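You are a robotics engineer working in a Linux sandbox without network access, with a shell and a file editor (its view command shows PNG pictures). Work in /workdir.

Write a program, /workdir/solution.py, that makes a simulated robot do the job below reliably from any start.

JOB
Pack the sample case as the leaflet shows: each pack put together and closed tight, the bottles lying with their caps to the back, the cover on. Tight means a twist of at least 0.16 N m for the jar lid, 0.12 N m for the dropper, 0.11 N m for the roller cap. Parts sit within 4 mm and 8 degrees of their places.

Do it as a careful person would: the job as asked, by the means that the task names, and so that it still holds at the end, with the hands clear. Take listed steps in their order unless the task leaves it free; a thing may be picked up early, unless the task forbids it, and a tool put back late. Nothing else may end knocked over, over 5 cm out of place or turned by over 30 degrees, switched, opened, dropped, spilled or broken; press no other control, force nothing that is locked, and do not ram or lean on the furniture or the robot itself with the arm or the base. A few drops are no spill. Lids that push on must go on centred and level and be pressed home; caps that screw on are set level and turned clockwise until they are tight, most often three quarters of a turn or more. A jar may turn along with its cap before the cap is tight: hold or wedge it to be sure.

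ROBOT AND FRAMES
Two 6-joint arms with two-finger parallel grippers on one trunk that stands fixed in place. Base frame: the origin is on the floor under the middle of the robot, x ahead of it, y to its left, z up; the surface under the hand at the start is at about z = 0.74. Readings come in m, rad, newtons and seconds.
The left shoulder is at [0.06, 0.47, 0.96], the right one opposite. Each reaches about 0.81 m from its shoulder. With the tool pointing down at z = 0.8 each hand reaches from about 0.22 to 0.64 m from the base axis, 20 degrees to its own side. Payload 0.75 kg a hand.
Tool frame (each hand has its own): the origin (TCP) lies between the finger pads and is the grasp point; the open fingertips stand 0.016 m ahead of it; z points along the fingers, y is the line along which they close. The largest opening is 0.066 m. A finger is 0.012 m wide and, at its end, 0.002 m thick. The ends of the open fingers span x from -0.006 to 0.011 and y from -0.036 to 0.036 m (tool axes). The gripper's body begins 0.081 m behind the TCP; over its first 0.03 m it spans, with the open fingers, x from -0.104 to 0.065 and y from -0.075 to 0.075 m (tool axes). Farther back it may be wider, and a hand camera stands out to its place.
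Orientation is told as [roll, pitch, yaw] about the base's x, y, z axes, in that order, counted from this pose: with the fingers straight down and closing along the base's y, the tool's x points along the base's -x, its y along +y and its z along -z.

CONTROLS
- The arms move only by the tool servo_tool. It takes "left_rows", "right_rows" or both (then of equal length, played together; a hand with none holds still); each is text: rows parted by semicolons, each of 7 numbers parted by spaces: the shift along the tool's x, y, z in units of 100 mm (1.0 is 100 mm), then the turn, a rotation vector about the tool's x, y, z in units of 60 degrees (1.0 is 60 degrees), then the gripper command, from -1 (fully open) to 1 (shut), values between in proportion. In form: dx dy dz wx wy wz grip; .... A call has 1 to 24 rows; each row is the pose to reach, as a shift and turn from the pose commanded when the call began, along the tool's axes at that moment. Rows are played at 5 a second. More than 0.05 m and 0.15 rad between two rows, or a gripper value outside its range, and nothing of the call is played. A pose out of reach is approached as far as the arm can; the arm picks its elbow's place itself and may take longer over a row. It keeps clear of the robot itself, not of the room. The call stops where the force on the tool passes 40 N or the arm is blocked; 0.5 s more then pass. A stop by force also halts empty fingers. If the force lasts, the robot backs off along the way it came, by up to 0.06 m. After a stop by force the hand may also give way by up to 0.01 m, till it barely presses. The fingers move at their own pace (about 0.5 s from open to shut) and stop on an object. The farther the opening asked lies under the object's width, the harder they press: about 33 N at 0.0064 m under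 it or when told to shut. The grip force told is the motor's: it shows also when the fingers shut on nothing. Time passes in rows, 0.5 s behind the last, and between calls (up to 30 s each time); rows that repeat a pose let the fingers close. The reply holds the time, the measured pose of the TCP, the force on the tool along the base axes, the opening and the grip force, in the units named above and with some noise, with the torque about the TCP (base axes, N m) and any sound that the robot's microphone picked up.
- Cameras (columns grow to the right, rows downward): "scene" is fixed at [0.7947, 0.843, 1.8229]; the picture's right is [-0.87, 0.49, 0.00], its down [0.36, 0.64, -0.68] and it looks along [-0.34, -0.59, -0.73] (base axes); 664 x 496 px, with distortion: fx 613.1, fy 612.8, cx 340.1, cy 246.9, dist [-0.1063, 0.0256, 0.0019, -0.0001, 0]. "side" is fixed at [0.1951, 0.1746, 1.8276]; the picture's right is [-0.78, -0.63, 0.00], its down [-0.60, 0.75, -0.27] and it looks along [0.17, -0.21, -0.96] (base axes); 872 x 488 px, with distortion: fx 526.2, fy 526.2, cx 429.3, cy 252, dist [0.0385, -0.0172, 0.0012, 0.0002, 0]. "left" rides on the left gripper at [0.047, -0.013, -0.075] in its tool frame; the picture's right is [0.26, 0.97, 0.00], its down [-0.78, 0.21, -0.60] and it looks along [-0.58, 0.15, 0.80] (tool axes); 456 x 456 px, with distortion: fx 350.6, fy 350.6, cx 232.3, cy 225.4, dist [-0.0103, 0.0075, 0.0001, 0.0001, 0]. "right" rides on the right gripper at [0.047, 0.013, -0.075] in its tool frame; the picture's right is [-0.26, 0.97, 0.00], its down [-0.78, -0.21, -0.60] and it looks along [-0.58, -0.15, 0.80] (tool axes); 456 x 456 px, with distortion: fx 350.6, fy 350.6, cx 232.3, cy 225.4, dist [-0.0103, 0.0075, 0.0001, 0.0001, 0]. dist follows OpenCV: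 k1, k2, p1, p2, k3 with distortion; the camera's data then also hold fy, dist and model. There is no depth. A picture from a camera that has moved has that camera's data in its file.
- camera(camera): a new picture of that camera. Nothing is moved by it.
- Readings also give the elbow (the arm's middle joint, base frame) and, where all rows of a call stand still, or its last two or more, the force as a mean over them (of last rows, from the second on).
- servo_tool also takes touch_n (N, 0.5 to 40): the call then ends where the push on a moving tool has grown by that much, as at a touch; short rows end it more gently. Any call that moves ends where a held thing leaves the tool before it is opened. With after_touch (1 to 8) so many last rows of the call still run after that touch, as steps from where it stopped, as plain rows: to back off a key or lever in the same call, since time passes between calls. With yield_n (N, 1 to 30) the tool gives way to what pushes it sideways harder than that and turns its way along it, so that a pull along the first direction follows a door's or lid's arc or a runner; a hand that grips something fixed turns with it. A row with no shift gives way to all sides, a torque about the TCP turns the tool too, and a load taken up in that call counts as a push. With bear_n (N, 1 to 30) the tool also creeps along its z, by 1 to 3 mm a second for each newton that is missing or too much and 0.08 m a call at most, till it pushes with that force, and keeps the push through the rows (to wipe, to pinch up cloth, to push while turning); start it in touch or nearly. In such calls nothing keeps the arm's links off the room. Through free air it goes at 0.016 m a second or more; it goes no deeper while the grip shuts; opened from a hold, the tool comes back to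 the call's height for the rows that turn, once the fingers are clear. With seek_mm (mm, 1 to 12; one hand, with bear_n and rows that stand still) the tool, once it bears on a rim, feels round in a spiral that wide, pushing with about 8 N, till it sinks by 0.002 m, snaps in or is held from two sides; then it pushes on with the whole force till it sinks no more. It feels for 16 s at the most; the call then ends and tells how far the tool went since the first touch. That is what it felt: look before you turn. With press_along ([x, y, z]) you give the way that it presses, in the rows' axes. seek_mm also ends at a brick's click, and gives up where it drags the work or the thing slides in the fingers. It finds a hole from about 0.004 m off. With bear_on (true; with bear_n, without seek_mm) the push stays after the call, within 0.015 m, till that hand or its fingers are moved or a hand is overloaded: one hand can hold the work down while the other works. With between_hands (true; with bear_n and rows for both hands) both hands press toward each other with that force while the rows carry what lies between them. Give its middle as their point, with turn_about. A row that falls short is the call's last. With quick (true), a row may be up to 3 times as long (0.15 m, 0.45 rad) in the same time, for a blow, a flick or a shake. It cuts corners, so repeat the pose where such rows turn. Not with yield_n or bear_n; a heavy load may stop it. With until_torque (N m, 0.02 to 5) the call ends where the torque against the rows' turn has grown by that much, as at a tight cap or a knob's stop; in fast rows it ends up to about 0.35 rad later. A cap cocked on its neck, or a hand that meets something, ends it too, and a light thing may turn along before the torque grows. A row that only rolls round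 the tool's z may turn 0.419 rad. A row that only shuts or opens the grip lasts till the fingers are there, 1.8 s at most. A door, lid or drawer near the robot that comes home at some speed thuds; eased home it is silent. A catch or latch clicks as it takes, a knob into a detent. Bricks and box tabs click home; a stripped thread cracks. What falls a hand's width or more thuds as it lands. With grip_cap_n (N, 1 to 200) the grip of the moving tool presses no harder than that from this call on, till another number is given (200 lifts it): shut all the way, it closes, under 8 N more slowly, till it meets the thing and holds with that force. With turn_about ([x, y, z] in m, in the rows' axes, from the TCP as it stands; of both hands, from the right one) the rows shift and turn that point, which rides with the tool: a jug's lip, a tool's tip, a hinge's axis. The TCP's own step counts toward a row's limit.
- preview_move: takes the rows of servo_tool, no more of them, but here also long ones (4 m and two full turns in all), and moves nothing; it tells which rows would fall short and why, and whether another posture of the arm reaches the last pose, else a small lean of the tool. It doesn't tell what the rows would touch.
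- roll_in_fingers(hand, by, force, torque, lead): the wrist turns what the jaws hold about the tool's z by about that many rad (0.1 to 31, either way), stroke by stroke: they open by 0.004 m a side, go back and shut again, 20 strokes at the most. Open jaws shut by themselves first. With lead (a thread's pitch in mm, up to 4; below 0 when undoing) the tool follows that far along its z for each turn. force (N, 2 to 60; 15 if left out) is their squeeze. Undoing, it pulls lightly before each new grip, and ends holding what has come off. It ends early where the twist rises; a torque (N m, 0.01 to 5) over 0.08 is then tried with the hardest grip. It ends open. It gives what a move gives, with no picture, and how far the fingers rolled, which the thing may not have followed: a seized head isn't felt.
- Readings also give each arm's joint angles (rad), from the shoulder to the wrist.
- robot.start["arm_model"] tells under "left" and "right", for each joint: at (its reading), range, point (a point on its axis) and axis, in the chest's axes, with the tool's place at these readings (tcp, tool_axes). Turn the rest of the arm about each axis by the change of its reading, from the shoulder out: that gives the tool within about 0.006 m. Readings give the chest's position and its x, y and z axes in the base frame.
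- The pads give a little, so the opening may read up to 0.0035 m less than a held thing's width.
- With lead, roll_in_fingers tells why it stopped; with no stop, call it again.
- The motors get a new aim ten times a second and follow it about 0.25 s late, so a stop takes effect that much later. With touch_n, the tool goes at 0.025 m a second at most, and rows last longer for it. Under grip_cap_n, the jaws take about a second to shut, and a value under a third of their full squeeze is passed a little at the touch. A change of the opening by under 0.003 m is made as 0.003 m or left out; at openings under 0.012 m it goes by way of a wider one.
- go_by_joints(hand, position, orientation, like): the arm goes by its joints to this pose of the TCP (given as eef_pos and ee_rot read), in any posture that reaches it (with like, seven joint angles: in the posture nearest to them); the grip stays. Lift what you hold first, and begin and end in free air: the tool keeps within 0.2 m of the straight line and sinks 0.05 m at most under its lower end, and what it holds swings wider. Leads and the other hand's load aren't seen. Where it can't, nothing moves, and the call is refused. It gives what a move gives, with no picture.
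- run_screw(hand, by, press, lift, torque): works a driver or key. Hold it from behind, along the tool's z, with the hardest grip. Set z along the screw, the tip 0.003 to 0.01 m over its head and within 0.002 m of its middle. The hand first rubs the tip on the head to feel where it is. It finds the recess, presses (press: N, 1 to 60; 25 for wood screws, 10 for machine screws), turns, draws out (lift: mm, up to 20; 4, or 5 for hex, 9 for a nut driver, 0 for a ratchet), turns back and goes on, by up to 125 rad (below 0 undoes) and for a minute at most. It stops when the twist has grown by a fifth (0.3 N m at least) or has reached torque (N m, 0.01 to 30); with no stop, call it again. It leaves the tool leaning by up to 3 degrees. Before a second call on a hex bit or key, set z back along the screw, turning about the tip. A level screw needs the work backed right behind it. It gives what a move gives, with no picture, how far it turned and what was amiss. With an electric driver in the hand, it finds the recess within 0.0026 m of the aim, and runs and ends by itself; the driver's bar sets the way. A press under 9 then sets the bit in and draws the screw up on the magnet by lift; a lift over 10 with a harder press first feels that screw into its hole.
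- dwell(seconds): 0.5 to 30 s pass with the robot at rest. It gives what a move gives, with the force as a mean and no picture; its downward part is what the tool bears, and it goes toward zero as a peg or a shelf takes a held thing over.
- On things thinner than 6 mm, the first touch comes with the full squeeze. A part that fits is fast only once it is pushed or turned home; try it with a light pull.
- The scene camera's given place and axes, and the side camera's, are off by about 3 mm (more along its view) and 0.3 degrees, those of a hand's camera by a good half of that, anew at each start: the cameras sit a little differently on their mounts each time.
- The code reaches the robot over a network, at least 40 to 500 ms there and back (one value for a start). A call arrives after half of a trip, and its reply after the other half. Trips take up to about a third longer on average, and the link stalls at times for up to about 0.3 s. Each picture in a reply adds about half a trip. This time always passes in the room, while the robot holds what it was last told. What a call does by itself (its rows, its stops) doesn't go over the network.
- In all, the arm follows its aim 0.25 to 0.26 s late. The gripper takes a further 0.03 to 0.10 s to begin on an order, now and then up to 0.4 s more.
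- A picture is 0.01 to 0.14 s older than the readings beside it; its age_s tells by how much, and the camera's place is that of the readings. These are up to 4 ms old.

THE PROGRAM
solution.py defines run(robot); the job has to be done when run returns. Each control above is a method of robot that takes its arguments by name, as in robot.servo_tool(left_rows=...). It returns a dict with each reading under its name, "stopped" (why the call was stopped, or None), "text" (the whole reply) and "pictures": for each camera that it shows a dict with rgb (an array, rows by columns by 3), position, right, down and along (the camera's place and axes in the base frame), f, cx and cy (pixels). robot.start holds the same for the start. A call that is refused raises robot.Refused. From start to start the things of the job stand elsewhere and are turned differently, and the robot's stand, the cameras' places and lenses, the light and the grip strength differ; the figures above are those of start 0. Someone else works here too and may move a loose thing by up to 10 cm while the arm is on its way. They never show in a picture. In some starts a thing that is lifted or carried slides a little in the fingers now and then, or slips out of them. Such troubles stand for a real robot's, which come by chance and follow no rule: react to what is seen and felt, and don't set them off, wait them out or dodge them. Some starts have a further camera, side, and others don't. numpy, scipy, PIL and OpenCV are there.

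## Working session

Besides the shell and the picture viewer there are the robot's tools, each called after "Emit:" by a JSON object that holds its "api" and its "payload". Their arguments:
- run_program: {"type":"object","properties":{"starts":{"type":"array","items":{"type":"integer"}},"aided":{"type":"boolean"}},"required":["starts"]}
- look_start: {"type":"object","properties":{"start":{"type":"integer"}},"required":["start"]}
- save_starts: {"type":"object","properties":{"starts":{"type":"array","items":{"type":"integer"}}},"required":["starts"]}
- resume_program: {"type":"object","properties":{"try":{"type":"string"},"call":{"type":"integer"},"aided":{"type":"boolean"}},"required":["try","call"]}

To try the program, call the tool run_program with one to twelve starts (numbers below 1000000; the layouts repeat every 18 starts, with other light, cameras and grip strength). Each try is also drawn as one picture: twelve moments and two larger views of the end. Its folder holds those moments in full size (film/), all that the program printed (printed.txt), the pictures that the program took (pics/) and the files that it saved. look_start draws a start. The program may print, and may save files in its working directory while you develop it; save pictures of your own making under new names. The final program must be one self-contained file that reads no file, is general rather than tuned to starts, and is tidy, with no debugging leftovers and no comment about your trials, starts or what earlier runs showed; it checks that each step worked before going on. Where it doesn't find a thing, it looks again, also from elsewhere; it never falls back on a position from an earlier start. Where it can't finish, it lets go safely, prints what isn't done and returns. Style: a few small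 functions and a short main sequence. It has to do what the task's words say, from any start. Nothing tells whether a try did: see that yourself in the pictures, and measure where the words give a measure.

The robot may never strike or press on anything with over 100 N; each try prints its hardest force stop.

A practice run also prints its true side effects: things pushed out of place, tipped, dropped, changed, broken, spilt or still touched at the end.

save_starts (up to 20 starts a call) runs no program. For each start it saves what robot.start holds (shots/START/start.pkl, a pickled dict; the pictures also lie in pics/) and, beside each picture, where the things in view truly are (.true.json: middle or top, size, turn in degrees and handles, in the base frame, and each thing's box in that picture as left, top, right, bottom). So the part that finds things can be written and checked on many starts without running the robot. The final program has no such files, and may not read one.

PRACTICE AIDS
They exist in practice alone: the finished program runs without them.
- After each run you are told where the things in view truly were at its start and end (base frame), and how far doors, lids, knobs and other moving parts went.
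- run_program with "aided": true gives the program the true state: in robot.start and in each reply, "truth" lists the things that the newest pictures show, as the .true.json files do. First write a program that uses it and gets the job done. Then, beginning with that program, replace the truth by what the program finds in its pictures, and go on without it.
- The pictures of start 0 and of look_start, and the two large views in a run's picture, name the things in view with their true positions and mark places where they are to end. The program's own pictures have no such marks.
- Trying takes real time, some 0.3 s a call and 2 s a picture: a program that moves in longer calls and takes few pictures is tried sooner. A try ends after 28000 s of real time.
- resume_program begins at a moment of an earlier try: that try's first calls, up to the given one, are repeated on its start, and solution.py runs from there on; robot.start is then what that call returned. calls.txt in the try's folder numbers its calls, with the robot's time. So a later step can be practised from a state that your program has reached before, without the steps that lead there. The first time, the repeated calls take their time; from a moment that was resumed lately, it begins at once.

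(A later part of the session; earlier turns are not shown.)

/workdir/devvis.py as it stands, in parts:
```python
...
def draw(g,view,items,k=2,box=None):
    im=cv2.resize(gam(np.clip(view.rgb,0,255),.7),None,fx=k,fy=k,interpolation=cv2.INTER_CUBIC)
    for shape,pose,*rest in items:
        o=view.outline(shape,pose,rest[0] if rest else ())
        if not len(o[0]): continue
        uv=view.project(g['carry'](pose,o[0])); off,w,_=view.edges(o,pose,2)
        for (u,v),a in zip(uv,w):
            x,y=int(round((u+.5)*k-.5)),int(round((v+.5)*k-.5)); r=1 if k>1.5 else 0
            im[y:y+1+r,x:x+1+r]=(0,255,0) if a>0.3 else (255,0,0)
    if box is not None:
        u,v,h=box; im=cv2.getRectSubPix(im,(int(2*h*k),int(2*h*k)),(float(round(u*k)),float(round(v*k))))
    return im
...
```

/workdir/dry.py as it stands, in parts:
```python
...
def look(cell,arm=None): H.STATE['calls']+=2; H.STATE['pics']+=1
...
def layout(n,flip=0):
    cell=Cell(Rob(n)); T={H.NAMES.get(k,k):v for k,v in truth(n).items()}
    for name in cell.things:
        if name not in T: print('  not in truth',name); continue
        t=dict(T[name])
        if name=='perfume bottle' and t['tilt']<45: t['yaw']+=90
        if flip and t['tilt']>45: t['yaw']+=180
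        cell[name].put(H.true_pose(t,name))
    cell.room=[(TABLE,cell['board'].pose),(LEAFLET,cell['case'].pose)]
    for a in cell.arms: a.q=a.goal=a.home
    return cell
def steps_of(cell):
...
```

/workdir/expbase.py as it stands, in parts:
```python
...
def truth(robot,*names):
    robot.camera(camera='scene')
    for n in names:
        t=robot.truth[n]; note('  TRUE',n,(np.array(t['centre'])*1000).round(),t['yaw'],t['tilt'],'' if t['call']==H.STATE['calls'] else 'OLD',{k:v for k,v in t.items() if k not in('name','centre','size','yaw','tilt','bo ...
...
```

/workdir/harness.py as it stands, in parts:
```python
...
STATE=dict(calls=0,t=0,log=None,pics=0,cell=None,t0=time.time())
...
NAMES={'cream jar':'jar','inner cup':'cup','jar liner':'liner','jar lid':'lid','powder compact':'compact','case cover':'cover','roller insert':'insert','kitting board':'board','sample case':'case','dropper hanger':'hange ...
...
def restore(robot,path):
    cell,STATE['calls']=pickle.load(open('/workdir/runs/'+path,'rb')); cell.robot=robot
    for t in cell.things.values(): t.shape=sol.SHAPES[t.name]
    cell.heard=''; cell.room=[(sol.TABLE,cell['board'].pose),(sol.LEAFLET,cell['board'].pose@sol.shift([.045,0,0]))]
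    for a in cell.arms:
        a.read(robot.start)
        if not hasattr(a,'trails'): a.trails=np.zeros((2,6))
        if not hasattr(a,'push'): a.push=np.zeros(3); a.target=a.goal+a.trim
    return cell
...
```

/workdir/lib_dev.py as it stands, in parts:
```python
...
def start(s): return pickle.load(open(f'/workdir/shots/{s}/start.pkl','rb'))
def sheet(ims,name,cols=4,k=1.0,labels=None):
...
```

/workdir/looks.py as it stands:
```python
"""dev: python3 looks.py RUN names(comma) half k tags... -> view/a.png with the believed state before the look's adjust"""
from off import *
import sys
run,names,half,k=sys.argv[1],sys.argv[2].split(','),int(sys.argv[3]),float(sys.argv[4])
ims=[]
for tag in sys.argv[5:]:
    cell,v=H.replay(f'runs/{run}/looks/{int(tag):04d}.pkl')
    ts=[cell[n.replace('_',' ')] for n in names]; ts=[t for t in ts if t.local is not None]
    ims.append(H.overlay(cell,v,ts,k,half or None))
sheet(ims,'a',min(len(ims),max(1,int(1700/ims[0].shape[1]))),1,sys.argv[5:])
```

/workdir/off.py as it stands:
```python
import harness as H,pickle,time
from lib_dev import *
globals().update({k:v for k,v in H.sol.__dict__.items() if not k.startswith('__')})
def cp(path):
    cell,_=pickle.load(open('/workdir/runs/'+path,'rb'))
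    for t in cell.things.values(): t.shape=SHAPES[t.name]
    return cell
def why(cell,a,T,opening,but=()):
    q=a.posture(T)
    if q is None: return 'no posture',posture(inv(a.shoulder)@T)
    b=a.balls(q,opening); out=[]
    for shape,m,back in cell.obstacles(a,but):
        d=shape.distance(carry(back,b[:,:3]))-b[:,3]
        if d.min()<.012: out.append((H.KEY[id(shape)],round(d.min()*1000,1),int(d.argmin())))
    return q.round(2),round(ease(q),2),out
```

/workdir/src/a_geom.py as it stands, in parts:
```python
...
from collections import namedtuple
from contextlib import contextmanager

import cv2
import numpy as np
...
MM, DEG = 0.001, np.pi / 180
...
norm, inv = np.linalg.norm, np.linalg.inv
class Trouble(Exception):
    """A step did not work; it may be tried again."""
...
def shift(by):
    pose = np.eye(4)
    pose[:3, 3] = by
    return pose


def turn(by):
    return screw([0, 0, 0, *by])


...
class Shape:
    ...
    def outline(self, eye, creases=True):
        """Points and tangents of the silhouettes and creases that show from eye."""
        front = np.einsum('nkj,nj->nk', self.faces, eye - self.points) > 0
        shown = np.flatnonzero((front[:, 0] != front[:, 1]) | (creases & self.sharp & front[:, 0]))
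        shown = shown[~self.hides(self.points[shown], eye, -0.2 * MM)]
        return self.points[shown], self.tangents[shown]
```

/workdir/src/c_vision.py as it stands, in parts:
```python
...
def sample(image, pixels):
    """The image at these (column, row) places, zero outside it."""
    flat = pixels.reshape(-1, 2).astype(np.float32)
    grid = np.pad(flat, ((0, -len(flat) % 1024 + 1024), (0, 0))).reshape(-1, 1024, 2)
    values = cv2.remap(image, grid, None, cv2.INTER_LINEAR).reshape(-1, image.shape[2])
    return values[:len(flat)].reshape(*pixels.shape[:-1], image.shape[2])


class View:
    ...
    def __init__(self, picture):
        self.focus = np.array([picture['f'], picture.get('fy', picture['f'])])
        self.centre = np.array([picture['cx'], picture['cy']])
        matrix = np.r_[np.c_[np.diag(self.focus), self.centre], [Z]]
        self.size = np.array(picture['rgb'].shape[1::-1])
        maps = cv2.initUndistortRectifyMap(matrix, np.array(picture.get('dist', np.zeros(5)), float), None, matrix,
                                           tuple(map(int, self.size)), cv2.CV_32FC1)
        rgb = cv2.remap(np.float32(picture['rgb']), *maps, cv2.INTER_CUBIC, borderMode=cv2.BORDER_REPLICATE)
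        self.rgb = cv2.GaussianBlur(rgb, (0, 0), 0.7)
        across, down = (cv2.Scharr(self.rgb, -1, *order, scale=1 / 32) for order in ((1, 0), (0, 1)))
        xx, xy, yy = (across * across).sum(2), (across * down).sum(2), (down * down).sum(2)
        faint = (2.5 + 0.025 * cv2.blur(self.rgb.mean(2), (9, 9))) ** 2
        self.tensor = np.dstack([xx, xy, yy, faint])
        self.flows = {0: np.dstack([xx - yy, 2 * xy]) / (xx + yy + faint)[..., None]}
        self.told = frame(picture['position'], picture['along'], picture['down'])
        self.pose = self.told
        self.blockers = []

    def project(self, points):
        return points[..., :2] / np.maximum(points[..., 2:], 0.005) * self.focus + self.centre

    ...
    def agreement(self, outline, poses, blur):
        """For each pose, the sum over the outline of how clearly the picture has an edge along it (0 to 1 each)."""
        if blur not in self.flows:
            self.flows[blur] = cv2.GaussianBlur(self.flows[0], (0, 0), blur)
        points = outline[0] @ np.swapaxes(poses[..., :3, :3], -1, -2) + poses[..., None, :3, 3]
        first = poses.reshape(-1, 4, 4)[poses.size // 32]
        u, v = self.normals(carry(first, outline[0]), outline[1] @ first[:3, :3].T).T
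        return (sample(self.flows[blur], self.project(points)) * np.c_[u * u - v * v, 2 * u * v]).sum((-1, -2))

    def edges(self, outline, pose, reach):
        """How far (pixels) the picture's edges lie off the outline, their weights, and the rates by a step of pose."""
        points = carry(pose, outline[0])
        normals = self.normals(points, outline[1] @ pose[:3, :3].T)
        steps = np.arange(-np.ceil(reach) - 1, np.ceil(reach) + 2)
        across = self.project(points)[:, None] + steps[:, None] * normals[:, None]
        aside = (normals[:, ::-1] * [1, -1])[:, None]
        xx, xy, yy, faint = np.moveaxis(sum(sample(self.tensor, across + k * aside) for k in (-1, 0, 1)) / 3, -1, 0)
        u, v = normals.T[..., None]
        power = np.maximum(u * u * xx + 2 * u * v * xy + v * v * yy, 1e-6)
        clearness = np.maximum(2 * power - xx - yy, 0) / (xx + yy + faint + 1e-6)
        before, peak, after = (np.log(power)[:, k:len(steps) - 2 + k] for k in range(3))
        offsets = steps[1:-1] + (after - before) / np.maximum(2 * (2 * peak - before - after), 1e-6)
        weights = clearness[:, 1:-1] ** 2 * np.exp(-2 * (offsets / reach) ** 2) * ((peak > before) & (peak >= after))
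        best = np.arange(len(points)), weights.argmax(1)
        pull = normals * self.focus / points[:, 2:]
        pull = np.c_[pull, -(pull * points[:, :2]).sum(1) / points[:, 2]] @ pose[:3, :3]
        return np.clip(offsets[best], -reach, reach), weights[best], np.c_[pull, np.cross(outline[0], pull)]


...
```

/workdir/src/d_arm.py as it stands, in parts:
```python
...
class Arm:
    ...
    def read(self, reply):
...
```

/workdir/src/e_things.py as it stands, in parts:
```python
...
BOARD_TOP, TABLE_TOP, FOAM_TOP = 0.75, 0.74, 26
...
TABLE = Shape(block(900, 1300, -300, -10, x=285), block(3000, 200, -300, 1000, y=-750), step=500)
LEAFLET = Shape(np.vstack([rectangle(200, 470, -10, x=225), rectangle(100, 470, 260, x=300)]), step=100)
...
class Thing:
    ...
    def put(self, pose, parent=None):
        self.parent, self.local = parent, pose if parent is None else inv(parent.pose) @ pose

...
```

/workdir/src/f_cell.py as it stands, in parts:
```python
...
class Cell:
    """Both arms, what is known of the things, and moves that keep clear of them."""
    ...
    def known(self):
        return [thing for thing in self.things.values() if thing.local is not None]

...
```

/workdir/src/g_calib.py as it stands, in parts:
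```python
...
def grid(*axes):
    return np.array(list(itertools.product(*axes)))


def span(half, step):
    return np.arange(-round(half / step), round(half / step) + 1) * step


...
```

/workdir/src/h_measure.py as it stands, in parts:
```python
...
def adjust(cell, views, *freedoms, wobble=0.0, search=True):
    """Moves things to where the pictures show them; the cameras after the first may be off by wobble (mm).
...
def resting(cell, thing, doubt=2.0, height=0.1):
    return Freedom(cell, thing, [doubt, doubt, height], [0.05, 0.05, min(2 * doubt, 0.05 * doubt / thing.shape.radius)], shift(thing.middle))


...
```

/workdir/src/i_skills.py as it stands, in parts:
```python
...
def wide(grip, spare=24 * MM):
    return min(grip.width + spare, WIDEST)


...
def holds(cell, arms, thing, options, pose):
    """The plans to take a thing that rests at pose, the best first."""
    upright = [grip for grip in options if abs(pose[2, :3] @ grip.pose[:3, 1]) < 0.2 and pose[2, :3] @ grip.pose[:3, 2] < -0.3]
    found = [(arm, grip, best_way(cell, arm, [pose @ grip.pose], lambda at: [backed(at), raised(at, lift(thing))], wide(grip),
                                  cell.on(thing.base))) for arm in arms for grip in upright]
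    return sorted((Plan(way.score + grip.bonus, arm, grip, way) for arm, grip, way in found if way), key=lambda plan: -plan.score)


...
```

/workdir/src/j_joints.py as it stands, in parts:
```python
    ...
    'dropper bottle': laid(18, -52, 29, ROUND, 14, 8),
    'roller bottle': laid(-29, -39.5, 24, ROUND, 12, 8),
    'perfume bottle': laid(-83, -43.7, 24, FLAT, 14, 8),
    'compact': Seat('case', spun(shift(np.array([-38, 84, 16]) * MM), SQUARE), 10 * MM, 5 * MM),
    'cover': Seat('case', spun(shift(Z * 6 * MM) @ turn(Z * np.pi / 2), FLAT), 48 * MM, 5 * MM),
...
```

View /workdir/runs/037_start9/film.png

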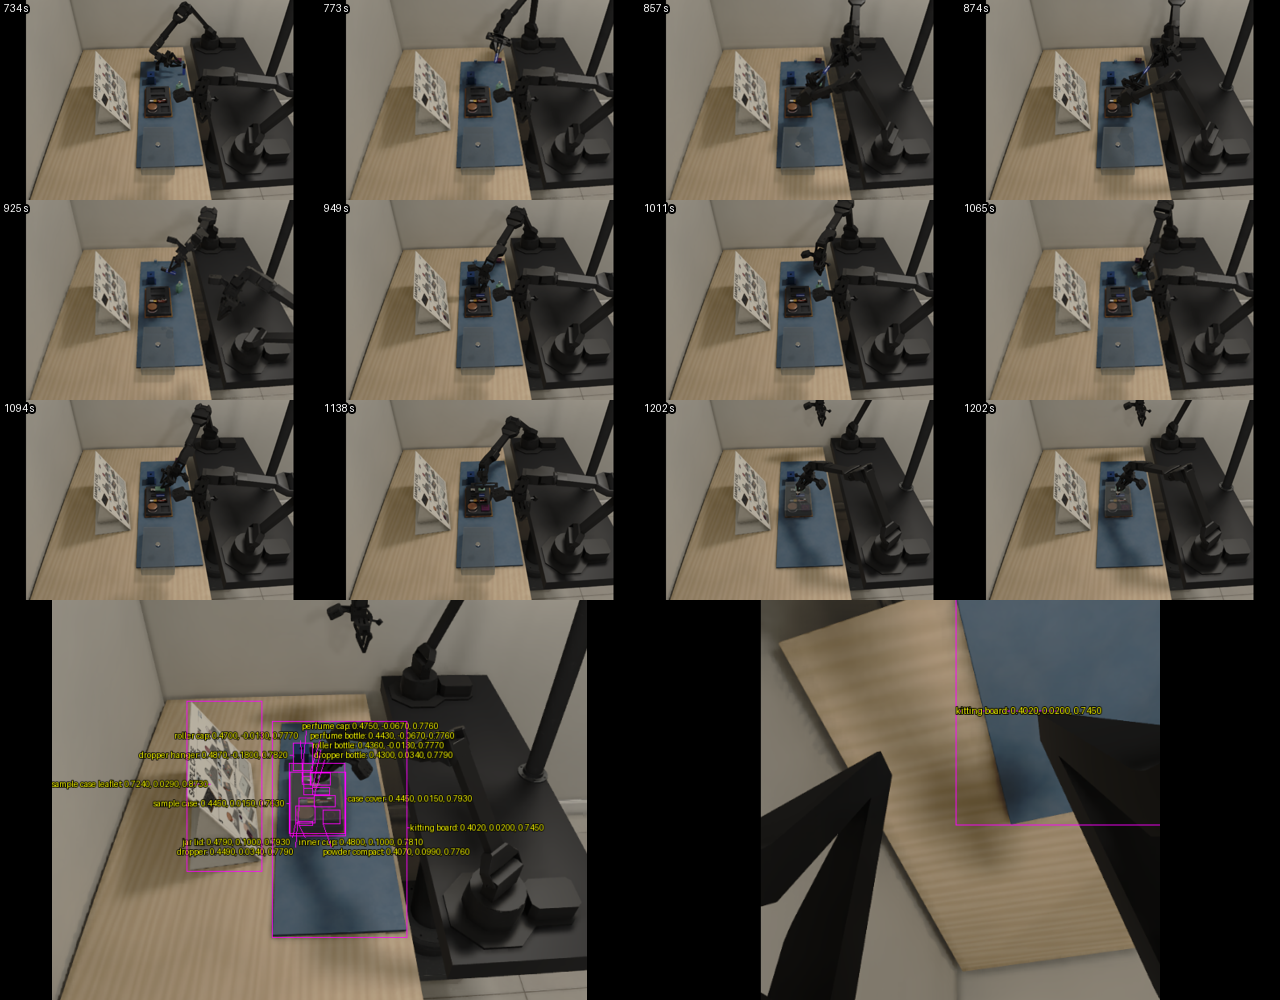

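View /workdir/view/a.png

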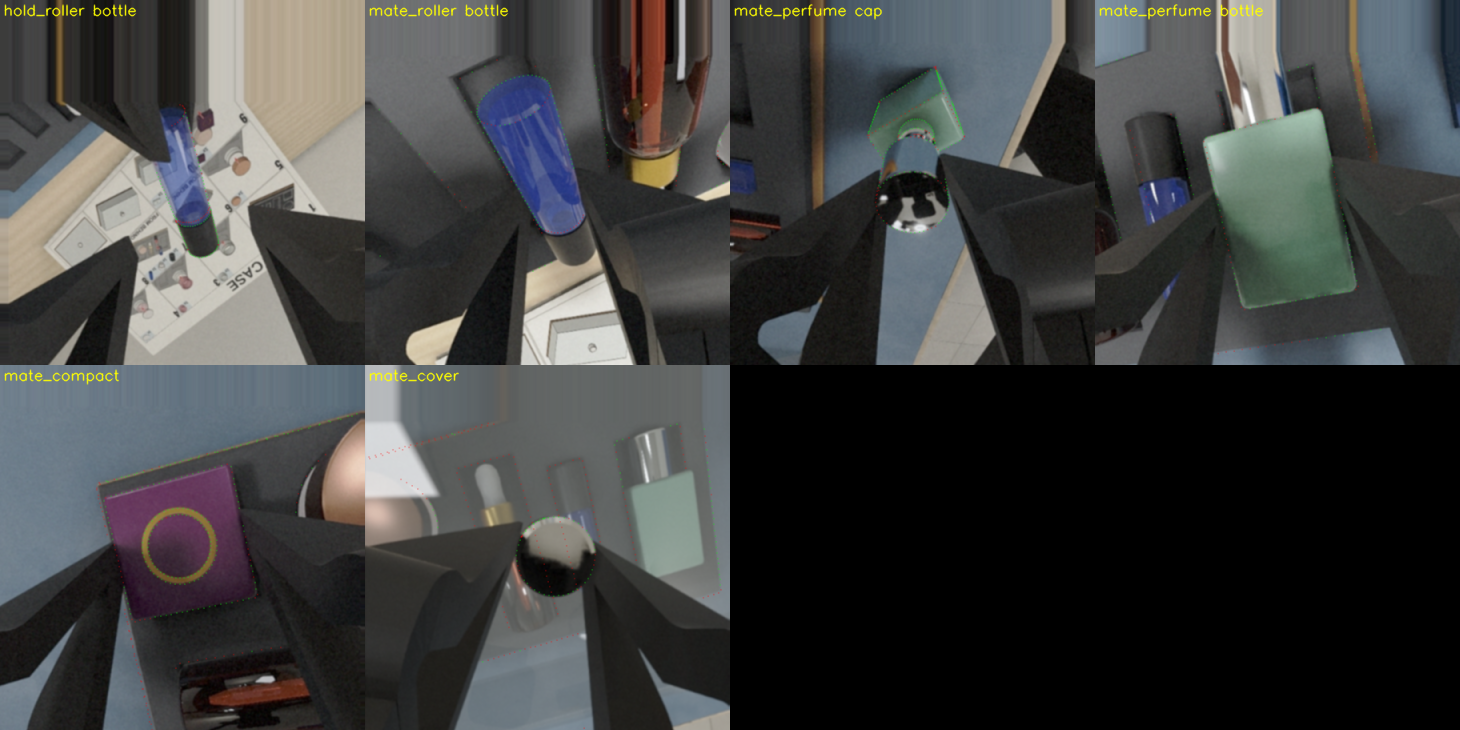

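```bash
cd /workdir
sed -i "s/laid(-29, -39.5, 24, ROUND, 12, 8)/laid(-29, -39.5, 27, ROUND, 10, 6.5)/; s/laid(-83, -43.7, 24, FLAT, 14, 8)/laid(-83, -43.7, 26, FLAT, 13, 8)/; s/np.array(\[-38, 84, 16\]) \* MM), SQUARE), 10 \* MM, 5 \* MM/np.array([-38, 84, 17]) * MM), SQUARE), 9 * MM, 4 * MM/" src/j_joints.py
cat > t20.py <<'E'
from dry import *
import io
for n,stop,name in ((2,'rcap','roller cap'),(5,'stand r','roller bottle'),(10,'cover','cover'),(12,'stand p','perfume bottle'),(1,'insert','insert'),(7,'stand d','dropper bottle')):
    H.STATE['log']=io.StringIO(); cell=layout(n)
    for nm,step in steps_of(cell):
        if nm==stop: break
        step()
    t=cell[name]; print('==',n,name,(t.middle*1000).round(),t.pose[:3,2].round(2),'board',cell['board'].pose[:2,3])
    print('  near',[(o.name,((o.middle-t.middle)*1000).round()[:2].tolist()) for o in cell.known() if o is not t and norm(o.middle-t.middle)<.13])
    pose=t.pose
    up=[g for g in CARRYING[name] if abs(pose[2,:3]@g.pose[:3,1])<.2 and pose[2,:3]@g.pose[:3,2]<-.3]
    print('  holds',[(round(p.score,2),p.arm.name) for p in holds(cell,cell.arms,t,CARRYING[name],pose)[:4]],len(up))
    a=cell.left if name=='cover' else cell.right
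    for g in up[::max(1,len(up)//10)]:
        T=pose@g.pose; w=why(cell,a,T,wide(g),[t,cell['board']]); print('    ',T[:3,2].round(2),w[0],w[1],[(x[0],float(x[1]),x[2]) for x in w[2]] if len(w)>2 else '')
E
python3 t20.py 2>&1 | cut -c1-200
```

```text
== 2 roller cap [ 560. -262.  760.] [-0.62  0.79  0.  ] board [0.452 0.02 ]
  near [('hanger', [-23.0, 82.0]), ('roller bottle', [-13.0, -39.0]), ('insert', [-13.0, -39.0]), ('perfume cap', [-118.0, -48.0])]
  holds [] 18
     [-0. -0. -1.] [ 0.4   0.89 -0.44 -0.    1.12 -1.83] 0.82 [('hanger', 6.9, 57), ('roller bottle', -1.8, 30), ('insert', -1.9, 30)]
     [-0. -0. -1.] [ 0.39  0.9  -0.45 -0.    1.12  1.3 ] 0.81 [('hanger', 7.4, 33), ('roller bottle', -8.9, 57), ('insert', -9.0, 57)]
     [ 0.16 -0.2  -0.97] [ 0.5   0.87 -0.36 -0.3   1.04 -1.58] 0.87 [('hanger', -3.2, 57), ('roller bottle', 8.0, 23), ('insert', 6.1, 33)]
     [ 0.16 -0.2  -0.97] [ 0.49  0.87 -0.36 -0.3   1.04  1.54] 0.87 [('hanger', 0.3, 33), ('roller bottle', 3.3, 55), ('insert', 4.4, 57)]
     [-0.16  0.2  -0.97] [ 0.3   0.97 -0.57  0.26  1.27 -2.02] 0.62 [('roller bottle', -13.4, 30), ('insert', -11.3, 30)]
     [-0.16  0.2  -0.97] [ 0.3   0.98 -0.59  0.25  1.28  1.12] 0.59 [('roller bottle', -15.0, 55), ('insert', -9.7, 57)]
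     [ 0.31 -0.39 -0.87] [ 0.59  0.89 -0.32 -0.61  1.05 -1.32] 0.8 [('hanger', -14.3, 59), ('roller bottle', 8.7, 9)]
     [ 0.31 -0.39 -0.87] [ 0.58  0.89 -0.32 -0.61  1.05  1.81] 0.81 [('hanger', -14.0, 75), ('roller bottle', 9.1, 38)]
     [-0.31  0.39 -0.87] [ 0.22  1.1  -0.76  0.47  1.48 -2.11] 0.28 [('roller bottle', -17.6, 28), ('insert', -7.5, 29)]
     [-0.31  0.39 -0.87] [ 0.21  1.12 -0.79  0.47  1.5   1.02] 0.24 [('roller bottle', -13.2, 55), ('insert', -10.8, 58)]
     [ 0.4  -0.51 -0.77] [ 0.65  0.93 -0.32 -0.8   1.11 -1.16] 0.69 [('hanger', -25.0, 59), ('roller bottle', 8.4, 9)]
     [ 0.4  -0.51 -0.77] [ 0.64  0.92 -0.32 -0.8   1.11  1.97] 0.71 [('hanger', -21.1, 33), ('roller bottle', 8.8, 34)]
     [-0.4   0.51 -0.77] no posture [ 0.17560411  1.22570484 -0.94766455  0.60609996  1.65021855 -2.12140229] 
     [-0.4   0.51 -0.77] no posture [ 0.16875775  1.2514578  -0.98707233  0.60447012  1.6652006   1.02254445] 
     [ 0.58 -0.74 -0.34] [ 0.77  1.16 -0.44 -1.24  1.42 -0.86] 0.09 [('case', 2.6, 76), ('hanger', -32.8, 60), ('roller bottle', 10.1, 9), ('TABLE', -49.4, 77)]
     [ 0.58 -0.74 -0.34] [ 0.77  1.14 -0.43 -1.24  1.42  2.28] 0.13 [('case', 10.8, 80), ('hanger', -31.5, 32), ('roller bottle', 10.3, 34), ('TABLE', -11.1, 74)]
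     [ 0.53 -0.68 -0.5 ] [ 0.74  1.07 -0.38 -1.11  1.3  -0.93] 0.32 [('case', -1.2, 76), ('hanger', -35.4, 59), ('roller bottle', 9.9, 9), ('TABLE', -22.9, 77)]
     [ 0.53 -0.68 -0.5 ] [ 0.74  1.06 -0.38 -1.11  1.3   2.21] 0.36 [('hanger', -34.5, 33), ('roller bottle', 10.2, 34), ('TABLE', 6.9, 74)]
== 5 roller bottle [ 644. -332.  781.] [0. 0. 1.] board [ 0.502 -0.03 ]
  near [('hanger', [-57.0, 102.0]), ('roller cap', [-51.0, -95.0]), ('perfume bottle', [-67.0, -12.0])]
  holds [] 96
     [ 0.67 -0.55 -0.5 ] [ 0.52  0.95 -0.26 -1.35  0.97  2.09] 0.61 [('hanger', -19.2, 75), ('perfume bottle', -8.8, 58)]
     [ 0.81  0.31 -0.5 ] [0.17 0.76 0.21 2.76 0.47 0.24] 0.59 [('perfume bottle', -4.5, 70), ('TABLE', 5.6, 77)]
     [-0.09  0.86 -0.5 ] no posture None 
     [-0.79  0.35 -0.5 ] no posture None 
     [-0.55 -0.67 -0.5 ] no posture None 
     [ 0.31 -0.81 -0.5 ] no posture None 
     [ 0.76  0.08 -0.64] no posture [ 0.27774996  0.71421976  0.12199704 -2.34573442  0.18566242  2.46627726] 
     [ 0.31  0.7  -0.64] [-0.02  0.92 -0.29  1.11  0.91  1.25] 0.71 [('roller cap', 4.8, 76), ('perfume bottle', -9.1, 57)]
     [-0.6   0.48 -0.64] no posture None 
     [-0.72 -0.27 -0.64] no posture None 
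     [ 0.08 -0.76 -0.64] no posture None 
== 10 cover [557. 260. 787.] [0. 0. 1.] board [ 0.502 -0.03 ]
  near []
  holds [(np.float64(1.94), 'left'), (np.float64(1.94), 'left'), (np.float64(1.94), 'left'), (np.float64(1.94), 'left')] 168
     [ 0.  0. -1.] [-0.4   0.81 -0.47  0.    1.23  1.17] 1.0 []
     [ 0.  0. -1.] no posture [-0.39909059  0.78980913 -0.43756775  0.          1.21855495 -3.01708447] 
     [ 0.15 -0.09 -0.98] [-0.39  0.69 -0.24 -0.03  0.95  0.15] 1.0 []
     [ 0.    0.17 -0.98] [-0.46  0.86 -0.57  0.16  1.36 -2.07] 0.89 []
     [-0.15 -0.09 -0.98] [-0.35  0.89 -0.63 -0.14  1.42  2.29] 0.82 []
     [ 0.3  -0.17 -0.94] [-0.38  0.6  -0.03 -0.08  0.66  0.2 ] 1.0 []
     [ 0.    0.34 -0.94] [-0.51  0.95 -0.71  0.3   1.51 -2.13] 0.66 []
     [-0.3  -0.17 -0.94] [-0.31  1.03 -0.86 -0.26  1.64  2.32] 0.47 []
     [ 0.43 -0.25 -0.87] [-0.37  0.54  0.14 -0.21  0.38  0.32] 0.57 []
     [ 0.    0.5  -0.87] [-0.56  1.07 -0.89  0.44  1.68 -2.15] 0.36 []
     [-0.43 -0.25 -0.87] no posture None 
== 12 perfume bottle [ 725. -277.  752.] [-0.02  1.    0.  ] board [0.502 0.02 ]
  near []
  holds [] 14
     [ 0.  0. -1.] no posture None 
     [ 0.  0. -1.] no posture None 
     [ 0.   -0.26 -0.97] no posture None 
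     [ 0.   -0.26 -0.97] no posture None 
     [-0.    0.26 -0.97] no posture None 
     [-0.    0.26 -0.97] no posture None 
     [ 0.01 -0.5  -0.87] no posture None 
     [ 0.01 -0.5  -0.87] no posture None 
     [-0.01  0.5  -0.87] no posture None 
     [-0.01  0.5  -0.87] no posture None 
     [ 0.01 -0.64 -0.77] no posture None 
     [ 0.01 -0.64 -0.77] no posture None 
     [-0.01  0.64 -0.77] no posture None 
     [-0.01  0.64 -0.77] no posture None 
== 1 insert [ 531. -216.  757.] [0.17 0.98 0.  ] board [0.502 0.02 ]
  near [('hanger', [56.0, 36.0])]
  holds [(np.float64(0.73), 'right'), (np.float64(0.56), 'right')] 18
     [-0. -0. -1.] [ 0.5   0.89 -0.42 -0.    1.11 -0.89] 0.84 [('hanger', -14.0, 57)]
     [-0. -0. -1.] [ 0.49  0.87 -0.39 -0.    1.09  2.24] 0.87 [('hanger', -7.3, 30)]
     [-0.04 -0.25 -0.97] [ 0.58  1.05 -0.73 -0.19  1.43 -0.77] 0.42 [('hanger', -19.6, 57), ('TABLE', 12.0, 6)]
     [-0.04 -0.25 -0.97] [ 0.57  1.03 -0.69 -0.19  1.41  2.36] 0.47 [('hanger', -17.7, 30), ('TABLE', 11.8, 37)]
     [ 0.04  0.25 -0.97] [ 0.42  0.79 -0.21  0.29  0.86 -1.15] 0.99 [('hanger', -0.5, 57), ('TABLE', 11.8, 37)]
     [ 0.04  0.25 -0.97] [ 0.41  0.79 -0.19  0.29  0.85  1.97] 0.99 [('hanger', 1.5, 9), ('TABLE', 12.0, 6)]
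     [-0.09 -0.49 -0.87] no posture None 
     [-0.09 -0.49 -0.87] no posture None 
     [ 0.09  0.49 -0.87] [ 0.33  0.76 -0.06  0.71  0.73 -1.58] 0.96 [('hanger', 1.8, 34), ('TABLE', 11.0, 37)]
     [ 0.09  0.49 -0.87] [ 0.32  0.76 -0.04  0.72  0.73  1.54] 0.96 [('hanger', 1.2, 9), ('TABLE', 11.3, 6)]
     [-0.11 -0.63 -0.77] no posture None 
     [-0.11 -0.63 -0.77] no posture None 
     [ 0.11  0.63 -0.77] [ 0.27  0.77  0.01  1.03  0.74 -1.9 ] 0.95 [('hanger', 1.7, 34), ('TABLE', 10.7, 37)]
     [ 0.11  0.63 -0.77] [0.26 0.78 0.02 1.04 0.74 1.22] 0.95 [('hanger', 1.2, 9), ('TABLE', 11.1, 6)]
     [-0.16 -0.93 -0.34] no posture None 
     [-0.16 -0.93 -0.34] no posture None 
     [-0.15 -0.85 -0.5 ] no posture None 
     [-0.15 -0.85 -0.5 ] no posture None 
== 7 dropper bottle [ 343. -531.  756.] [-1.   -0.05  0.  ] board [ 0.452 -0.03 ]
  near [('roller cap', [63.0, 103.0])]
  holds [(np.float64(1.66), 'right'), (np.float64(1.63), 'right'), (np.float64(1.51), 'right'), (np.float64(1.4), 'right')] 14
     [-0. -0. -1.] [-0.22  0.29  0.78 -0.    0.5   2.87] 0.45 [('TABLE', 9.8, 9)]
     [-0. -0. -1.] [-0.21  0.3   0.76 -0.    0.51 -0.26] 0.9 [('TABLE', 9.8, 34)]
     [ 0.26  0.01 -0.97] no posture [-0.27628622  0.23119512  0.97163525  0.61248819  0.14582183  2.21591426] 
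     [ 0.26  0.01 -0.97] no posture [-0.26849581  0.23380503  0.95193981  0.54322675  0.15857802 -0.84827966] 
     [-0.26 -0.01 -0.97] [-0.17  0.41  0.58 -0.08  0.84  2.98] 0.19 [('TABLE', 8.8, 9)]
     [-0.26 -0.01 -0.97] [-0.17  0.43  0.55 -0.08  0.84 -0.16] 1.0 [('TABLE', 9.0, 34)]
     [ 0.5   0.03 -0.87] [-0.36  0.27  1.13  2.56  0.38  0.18] 0.44 [('TABLE', 8.6, 6), ('STAND', -12.3, 76)]
     [ 0.5   0.03 -0.87] [-0.35  0.26  1.12  2.54  0.36 -2.93] 0.2 [('TABLE', 8.3, 37)]
     [-0.5  -0.03 -0.87] no posture [-0.14333151  0.5668387   0.36823377 -0.10656731  1.15313179  3.0149429 ] 
     [-0.5  -0.03 -0.87] [-0.14  0.58  0.35 -0.1   1.16 -0.13] 0.99 [('perfume bottle', 10.5, 77), ('TABLE', 8.6, 6)]
     [ 0.64  0.03 -0.77] [-0.44  0.39  1.21  2.67  0.72 -0.02] 0.68 [('TABLE', 8.6, 34), ('STAND', -21.8, 76)]
     [ 0.64  0.03 -0.77] no posture [-0.42479373  0.36429891  1.19862192  2.66007963  0.69114373 -3.13591848] 
     [-0.64 -0.03 -0.77] no posture [-0.12925879  0.68005846  0.2291719  -0.11919133  1.35305038  3.02769734] 
     [-0.64 -0.03 -0.77] [-0.13  0.7   0.21 -0.12  1.36 -0.11] 0.99 [('TABLE', 8.6, 6)]
```

```bash
cd /workdir; python3 - <<'E'
from off import *
import resource
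print('rss MB',resource.getrusage(0).ru_maxrss/1024)
for n in range(18):
    T={H.NAMES.get(k,k):v for k,v in truth(n).items()}; b=np.array(T['board']['centre'])
    print(n,b[:2],[(k,((np.array(t['centre'])-b-[0,0,.005])*1000).round().astype(int).tolist(),t['yaw'],t['tilt']) for k,t in T.items() if (t['tilt'] not in (0,90) or t['foot_top_z'][0]<.748 or t['tilt']==90 and k not in('insert','roller cap')) and k not in('board',) and 'leaflet' not in k])
ims=[start(n)['pictures']['scene']['rgb'] for n in (0,3,4,10,12,14)]
sheet(ims,'a',3,.85,[0,3,4,10,12,14])
E
free -m; ls runs/005_start0 | head -30
```

```text
rss MB 99.92578125
0 [0.502 0.02 ] []
1 [0.502 0.02 ] [('perfume bottle', [19, -490, 2], 23.0, 90)]
2 [0.452 0.02 ] []
3 [0.452 0.02 ] [('cover', [108, 374, 37], 74.0, 4)]
4 [0.502 0.02 ] [('liner', [-61, 445, 2], 93.0, 31)]
5 [ 0.502 -0.03 ] []
6 [0.502 0.02 ] []
7 [ 0.452 -0.03 ] [('dropper bottle', [-109, -501, 6], -177.0, 90)]
8 [ 0.452 -0.03 ] []
9 [0.402 0.02 ] []
10 [ 0.502 -0.03 ] [('dropper bottle', [-48, -494, 6], -179.0, 90), ('perfume cap', [51, -469, 1], -179.0, 89)]
11 [0.452 0.02 ] [('jar', [-138, 454, 13], -32.0, 17)]
12 [0.502 0.02 ] [('jar', [-73, 456, 12], 85.0, 16), ('perfume bottle', [223, -297, 2], 91.0, 90)]
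13 [ 0.452 -0.03 ] []
14 [ 0.502 -0.03 ] [('jar', [-139, 448, 14], 67.0, 22), ('perfume cap', [-102, -469, 2], -1.0, 90)]
15 [ 0.452 -0.03 ] [('insert', [33, -470, -2], 37.0, 72)]
16 [ 0.452 -0.03 ] []
17 [0.502 0.02 ] []
               total        used        free      shared  buff/cache   available
Mem:            3984         374        3512          13         319        3610
Swap:              0           0           0
calls.txt
film
film.png
log.pkl
pics
printed.txt
solution.py
```

View /workdir/view/a.png

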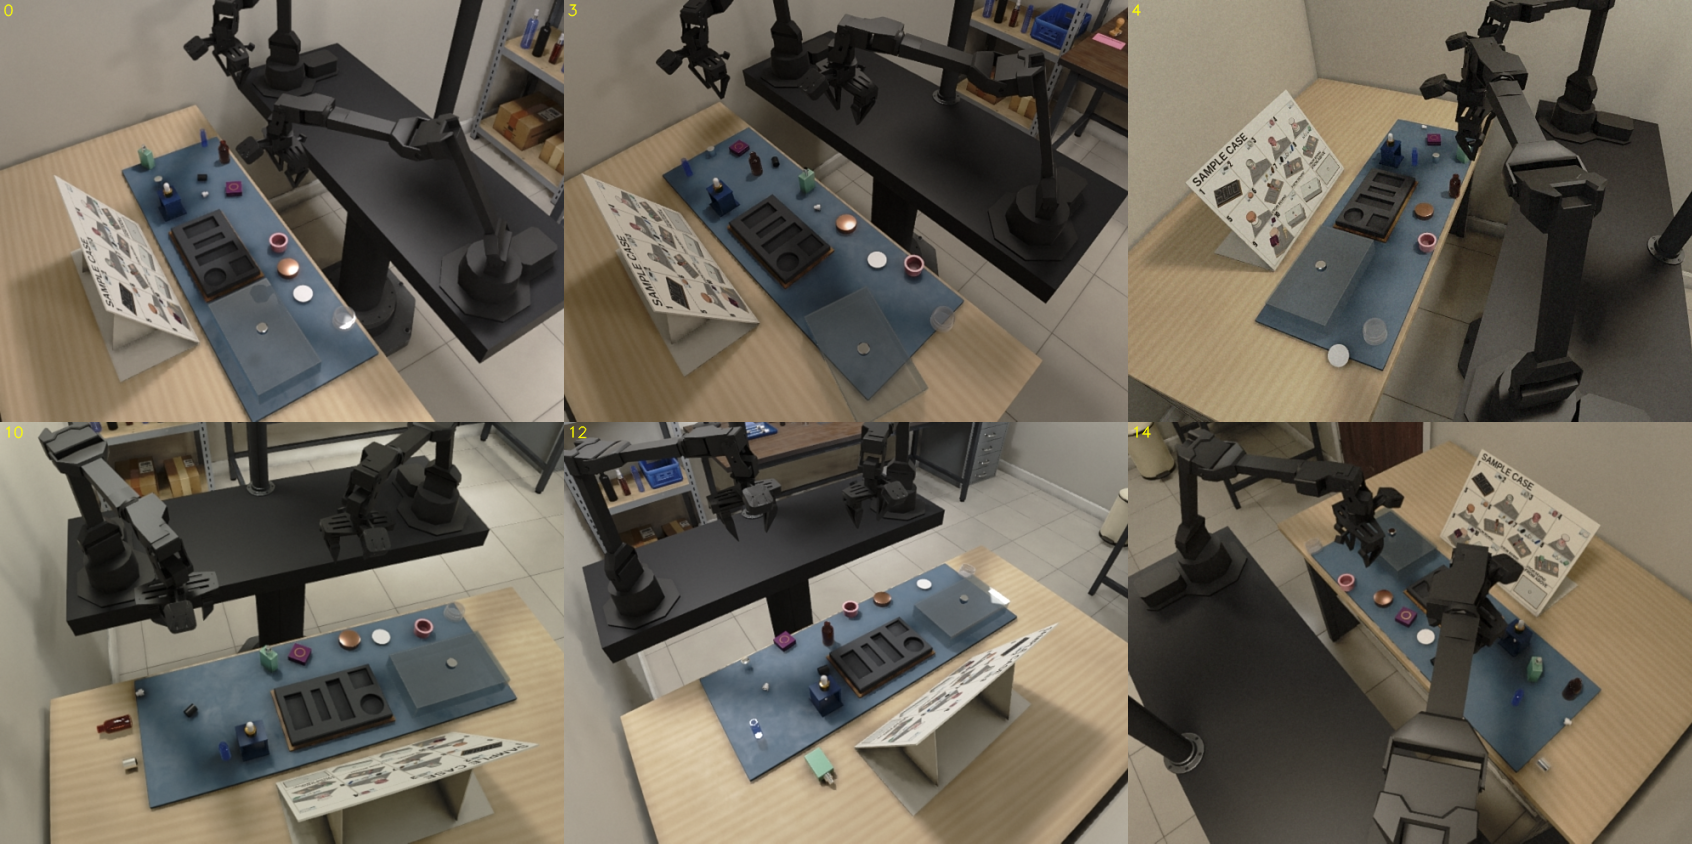

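```bash
cd /workdir; python3 - <<'E'
p='src/c_vision.py'; s=open(p).read()
old=s[s.index("        rgb = cv2.remap(np.float32"):s.index("        self.told =")]
s=s.replace(old,"        self.rgb = cv2.remap(np.uint8(picture['rgb']), *maps, cv2.INTER_CUBIC, borderMode=cv2.BORDER_REPLICATE)\n")
s=s.replace('''    def project(self, points):''','''    @lru_cache(6)
    def tensor(self):
        """The products of the colour gradients at each pixel, and the level under which they are faint."""
        rgb = cv2.GaussianBlur(np.float32(self.rgb), (0, 0), 0.7)
        across, down = (cv2.Scharr(rgb, -1, *order, scale=1 / 32) for order in ((1, 0), (0, 1)))
        faint = (2.5 + 0.025 * cv2.blur(rgb.mean(2), (9, 9))) ** 2
        return np.dstack([(across * across).sum(2), (across * down).sum(2), (down * down).sum(2), faint])

    @lru_cache(40)
    def flow(self, blur):
        """How clearly there is an edge at each pixel, in thousandths, as a vector at twice the angle of its normal."""
        xx, xy, yy, faint = np.moveaxis(self.tensor(), -1, 0)
        return np.int16(1000 * cv2.GaussianBlur(np.dstack([xx - yy, 2 * xy]) / (xx + yy + faint)[..., None], (0, 0), blur))

    def project(self, points):''')
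s=s.replace('''        if blur not in self.flows:
            self.flows[blur] = cv2.GaussianBlur(self.flows[0], (0, 0), blur)
''','')
s=s.replace("return (sample(self.flows[blur], self.project(points)) * np.c_[u * u - v * v, 2 * u * v]).sum((-1, -2))","return np.tensordot(sample(self.flow(blur), self.project(points)), np.c_[u * u - v * v, 2 * u * v] / 1000)")
s=s.replace("sample(self.tensor, across","sample(self.tensor(), across")
open(p,'w').write(s)
p='src/a_geom.py'; s=open(p).read()
s=s.replace("from contextlib import contextmanager\n","from contextlib import contextmanager\nfrom functools import lru_cache\n"); open(p,'w').write(s)
E
git mv 2>/dev/null; mv src/k_job.py src/l_job.py
cat > src/k_find.py <<'E'


# ---------------------------------------------------------------- finding things

def scan(view, shape, pose, shifts, blur, but=(), most=60):
    """For each shift of the shape from pose: the share of its outline that lies on edges."""
    seen = inv(view.pose) @ pose
    points, tangents = view.outline(shape, seen, but)
    keep = slice(None, None, 1 + len(points) // most)
    poses = np.repeat([seen], len(shifts), 0)
    poses[:, :3, 3] += shifts @ view.pose[:3, :3]
    return view.agreement((points[keep], tangents[keep]), poses, blur) / max(len(points[keep]), 10)


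def sweep(view, thing, pose, reach, turns, step):
    """Puts a big flat thing where the picture shows it, within reach (m) and turns (rad) of pose."""
    shifts = grid(span(reach, step), span(reach, step), [0])
    scores = [(score.max(), *shifts[score.argmax()], 0, 0, yaw) for yaw in span(turns, step / thing.shape.radius)
              for score in [scan(view, thing.shape, pose @ turn(Z * yaw), shifts, 1.5, [thing], 200)]]
    best = max(scores)
    thing.put(shift(best[1:4]) @ pose @ turn(best[4:]))


def find_case(cell):
    """Finds the board and the case on it in the scene camera's picture."""
    board, case = cell['board'], cell['case']
    view = cell.look()
    sweep(view, board, shift([0.45, 0, BOARD_TOP]), 0.16, 8 * DEG, 5 * MM)
    shares = adjust(cell, [view], resting(cell, board, 3), search=False)
    sweep(view, case, board.pose, 0.16, 25 * DEG, 4 * MM)
    shares += adjust(cell, [view], resting(cell, case, 3), search=False)
    cell.room = [(TABLE, board.pose), (LEAFLET, board.pose)]
    if min(shares) < 0.25:
        raise Trouble('found no case')
    return view
E
sed -i "s/^LEAFLET = .*/LEAFLET = Shape(np.vstack([rectangle(200, 470, -10, x=270), rectangle(100, 470, 260, x=345)]), step=100)/; s/^UNKNOWN = .*/UNKNOWN = Shape(block(900, 1400, 750, 862, x=640), step=500)/" src/e_things.py
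sed -i "s/(sol.LEAFLET,cell\['board'\].pose@sol.shift(\[.045,0,0\]))/(sol.LEAFLET,cell['board'].pose)/" harness.py; sed -i "s/(LEAFLET,cell\['case'\].pose)/(LEAFLET,cell['board'].pose)/" dry.py
sed -i "s/gam(np.clip(view.rgb,0,255),.7)/gam(view.rgb,.7)/" devvis.py
cat > t21.py <<'E'
from off import *
import io
class Rob(H.Fake):
    def __init__(s,n): s.start=start(n); s.p=s.start['pictures']['scene']
ims=[]
for n in range(18):
    H.STATE['log']=log=io.StringIO(); t0=time.time()
    cell=Cell(Rob(n)); T={H.NAMES.get(k,k):v for k,v in truth(n).items()}
    try: v=find_case(cell)
    except Trouble as e: print(e)
    print(n,[((cell[k].pose[:2,3]-T[k]['centre'][:2])*1000).round(1).tolist()+[round(np.arctan2(cell[k].pose[1,0],cell[k].pose[0,0])/DEG,2)] for k in('board','case')],[l.split('], ')[1] for l in log.getvalue().splitlines()],round(time.time()-t0,1))
E
python3 t21.py | sed 's/np.float64//g'
```

```text
0 [[2.9, -0.9, (0.11)], [4.7, -1.7, (0.26)]] ['0.67) [586]', '0.49) [775]'] 2.4
1 [[-2.7, -1.1, (0.6)], [-3.6, -2.9, (0.39)]] ['0.56) [495]', '0.65) [715]'] 2.3
2 [[1.6, -3.8, (-0.05)], [-0.0, -2.6, (-0.07)]] ['0.61) [591]', '0.66) [715]'] 2.3
3 [[-7.8, -4.9, (-0.0)], [-6.5, -8.9, (-0.09)]] ['0.59) [606]', '0.56) [715]'] 2.1
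4 [[5.2, 9.4, (0.24)], [6.6, 7.9, (0.32)]] ['0.64) [539]', '0.66) [717]'] 2.4
5 [[9.0, 0.0, (0.14)], [7.4, 3.4, (0.14)]] ['0.48) [532]', '0.54) [716]'] 2.4
6 [[-7.7, 3.2, (-0.12)], [-6.4, 3.6, (0.6)]] ['0.74) [551]', '0.58) [715]'] 2.4
7 [[-8.9, 0.5, (-0.54)], [-9.0, -0.3, (-0.44)]] ['0.62) [567]', '0.48) [511]'] 2.4
8 [[11.7, -0.2, (0.21)], [12.3, -0.7, (0.23)]] ['0.56) [551]', '0.59) [716]'] 2.3
9 [[-0.1, 0.5, (0.01)], [-0.4, -0.3, (-0.12)]] ['0.73) [457]', '0.53) [706]'] 2.3
10 [[-9.5, -0.4, (-0.12)], [-8.8, 1.6, (-0.1)]] ['0.65) [551]', '0.63) [715]'] 2.3
11 [[5.9, -4.4, (0.03)], [5.3, -3.2, (0.15)]] ['0.66) [505]', '0.61) [715]'] 2.2
12 [[2.1, -0.6, (-0.13)], [3.4, -1.1, (-0.05)]] ['0.63) [551]', '0.53) [715]'] 2.3
13 [[-1.2, 0.3, (0.52)], [-0.1, 0.8, (0.52)]] ['0.73) [551]', '0.64) [751]'] 2.3
found no case
14 [[-2.8, -0.9, (0.23)], [-156.4, 118.3, (3.16)]] ['0.54) [504]', '0.19) [716]'] 2.3
15 [[-2.0, 3.8, (0.01)], [-1.4, 3.3, (-0.02)]] ['0.8) [581]', '0.65) [717]'] 2.4
16 [[-2.3, -6.4, (0.12)], [-1.8, -6.3, (0.11)]] ['0.68) [551]', '0.55) [704]'] 2.4
17 [[0.7, -4.9, (-0.04)], [1.4, -7.7, (0.06)]] ['0.64) [551]', '0.66) [715]'] 2.3
```

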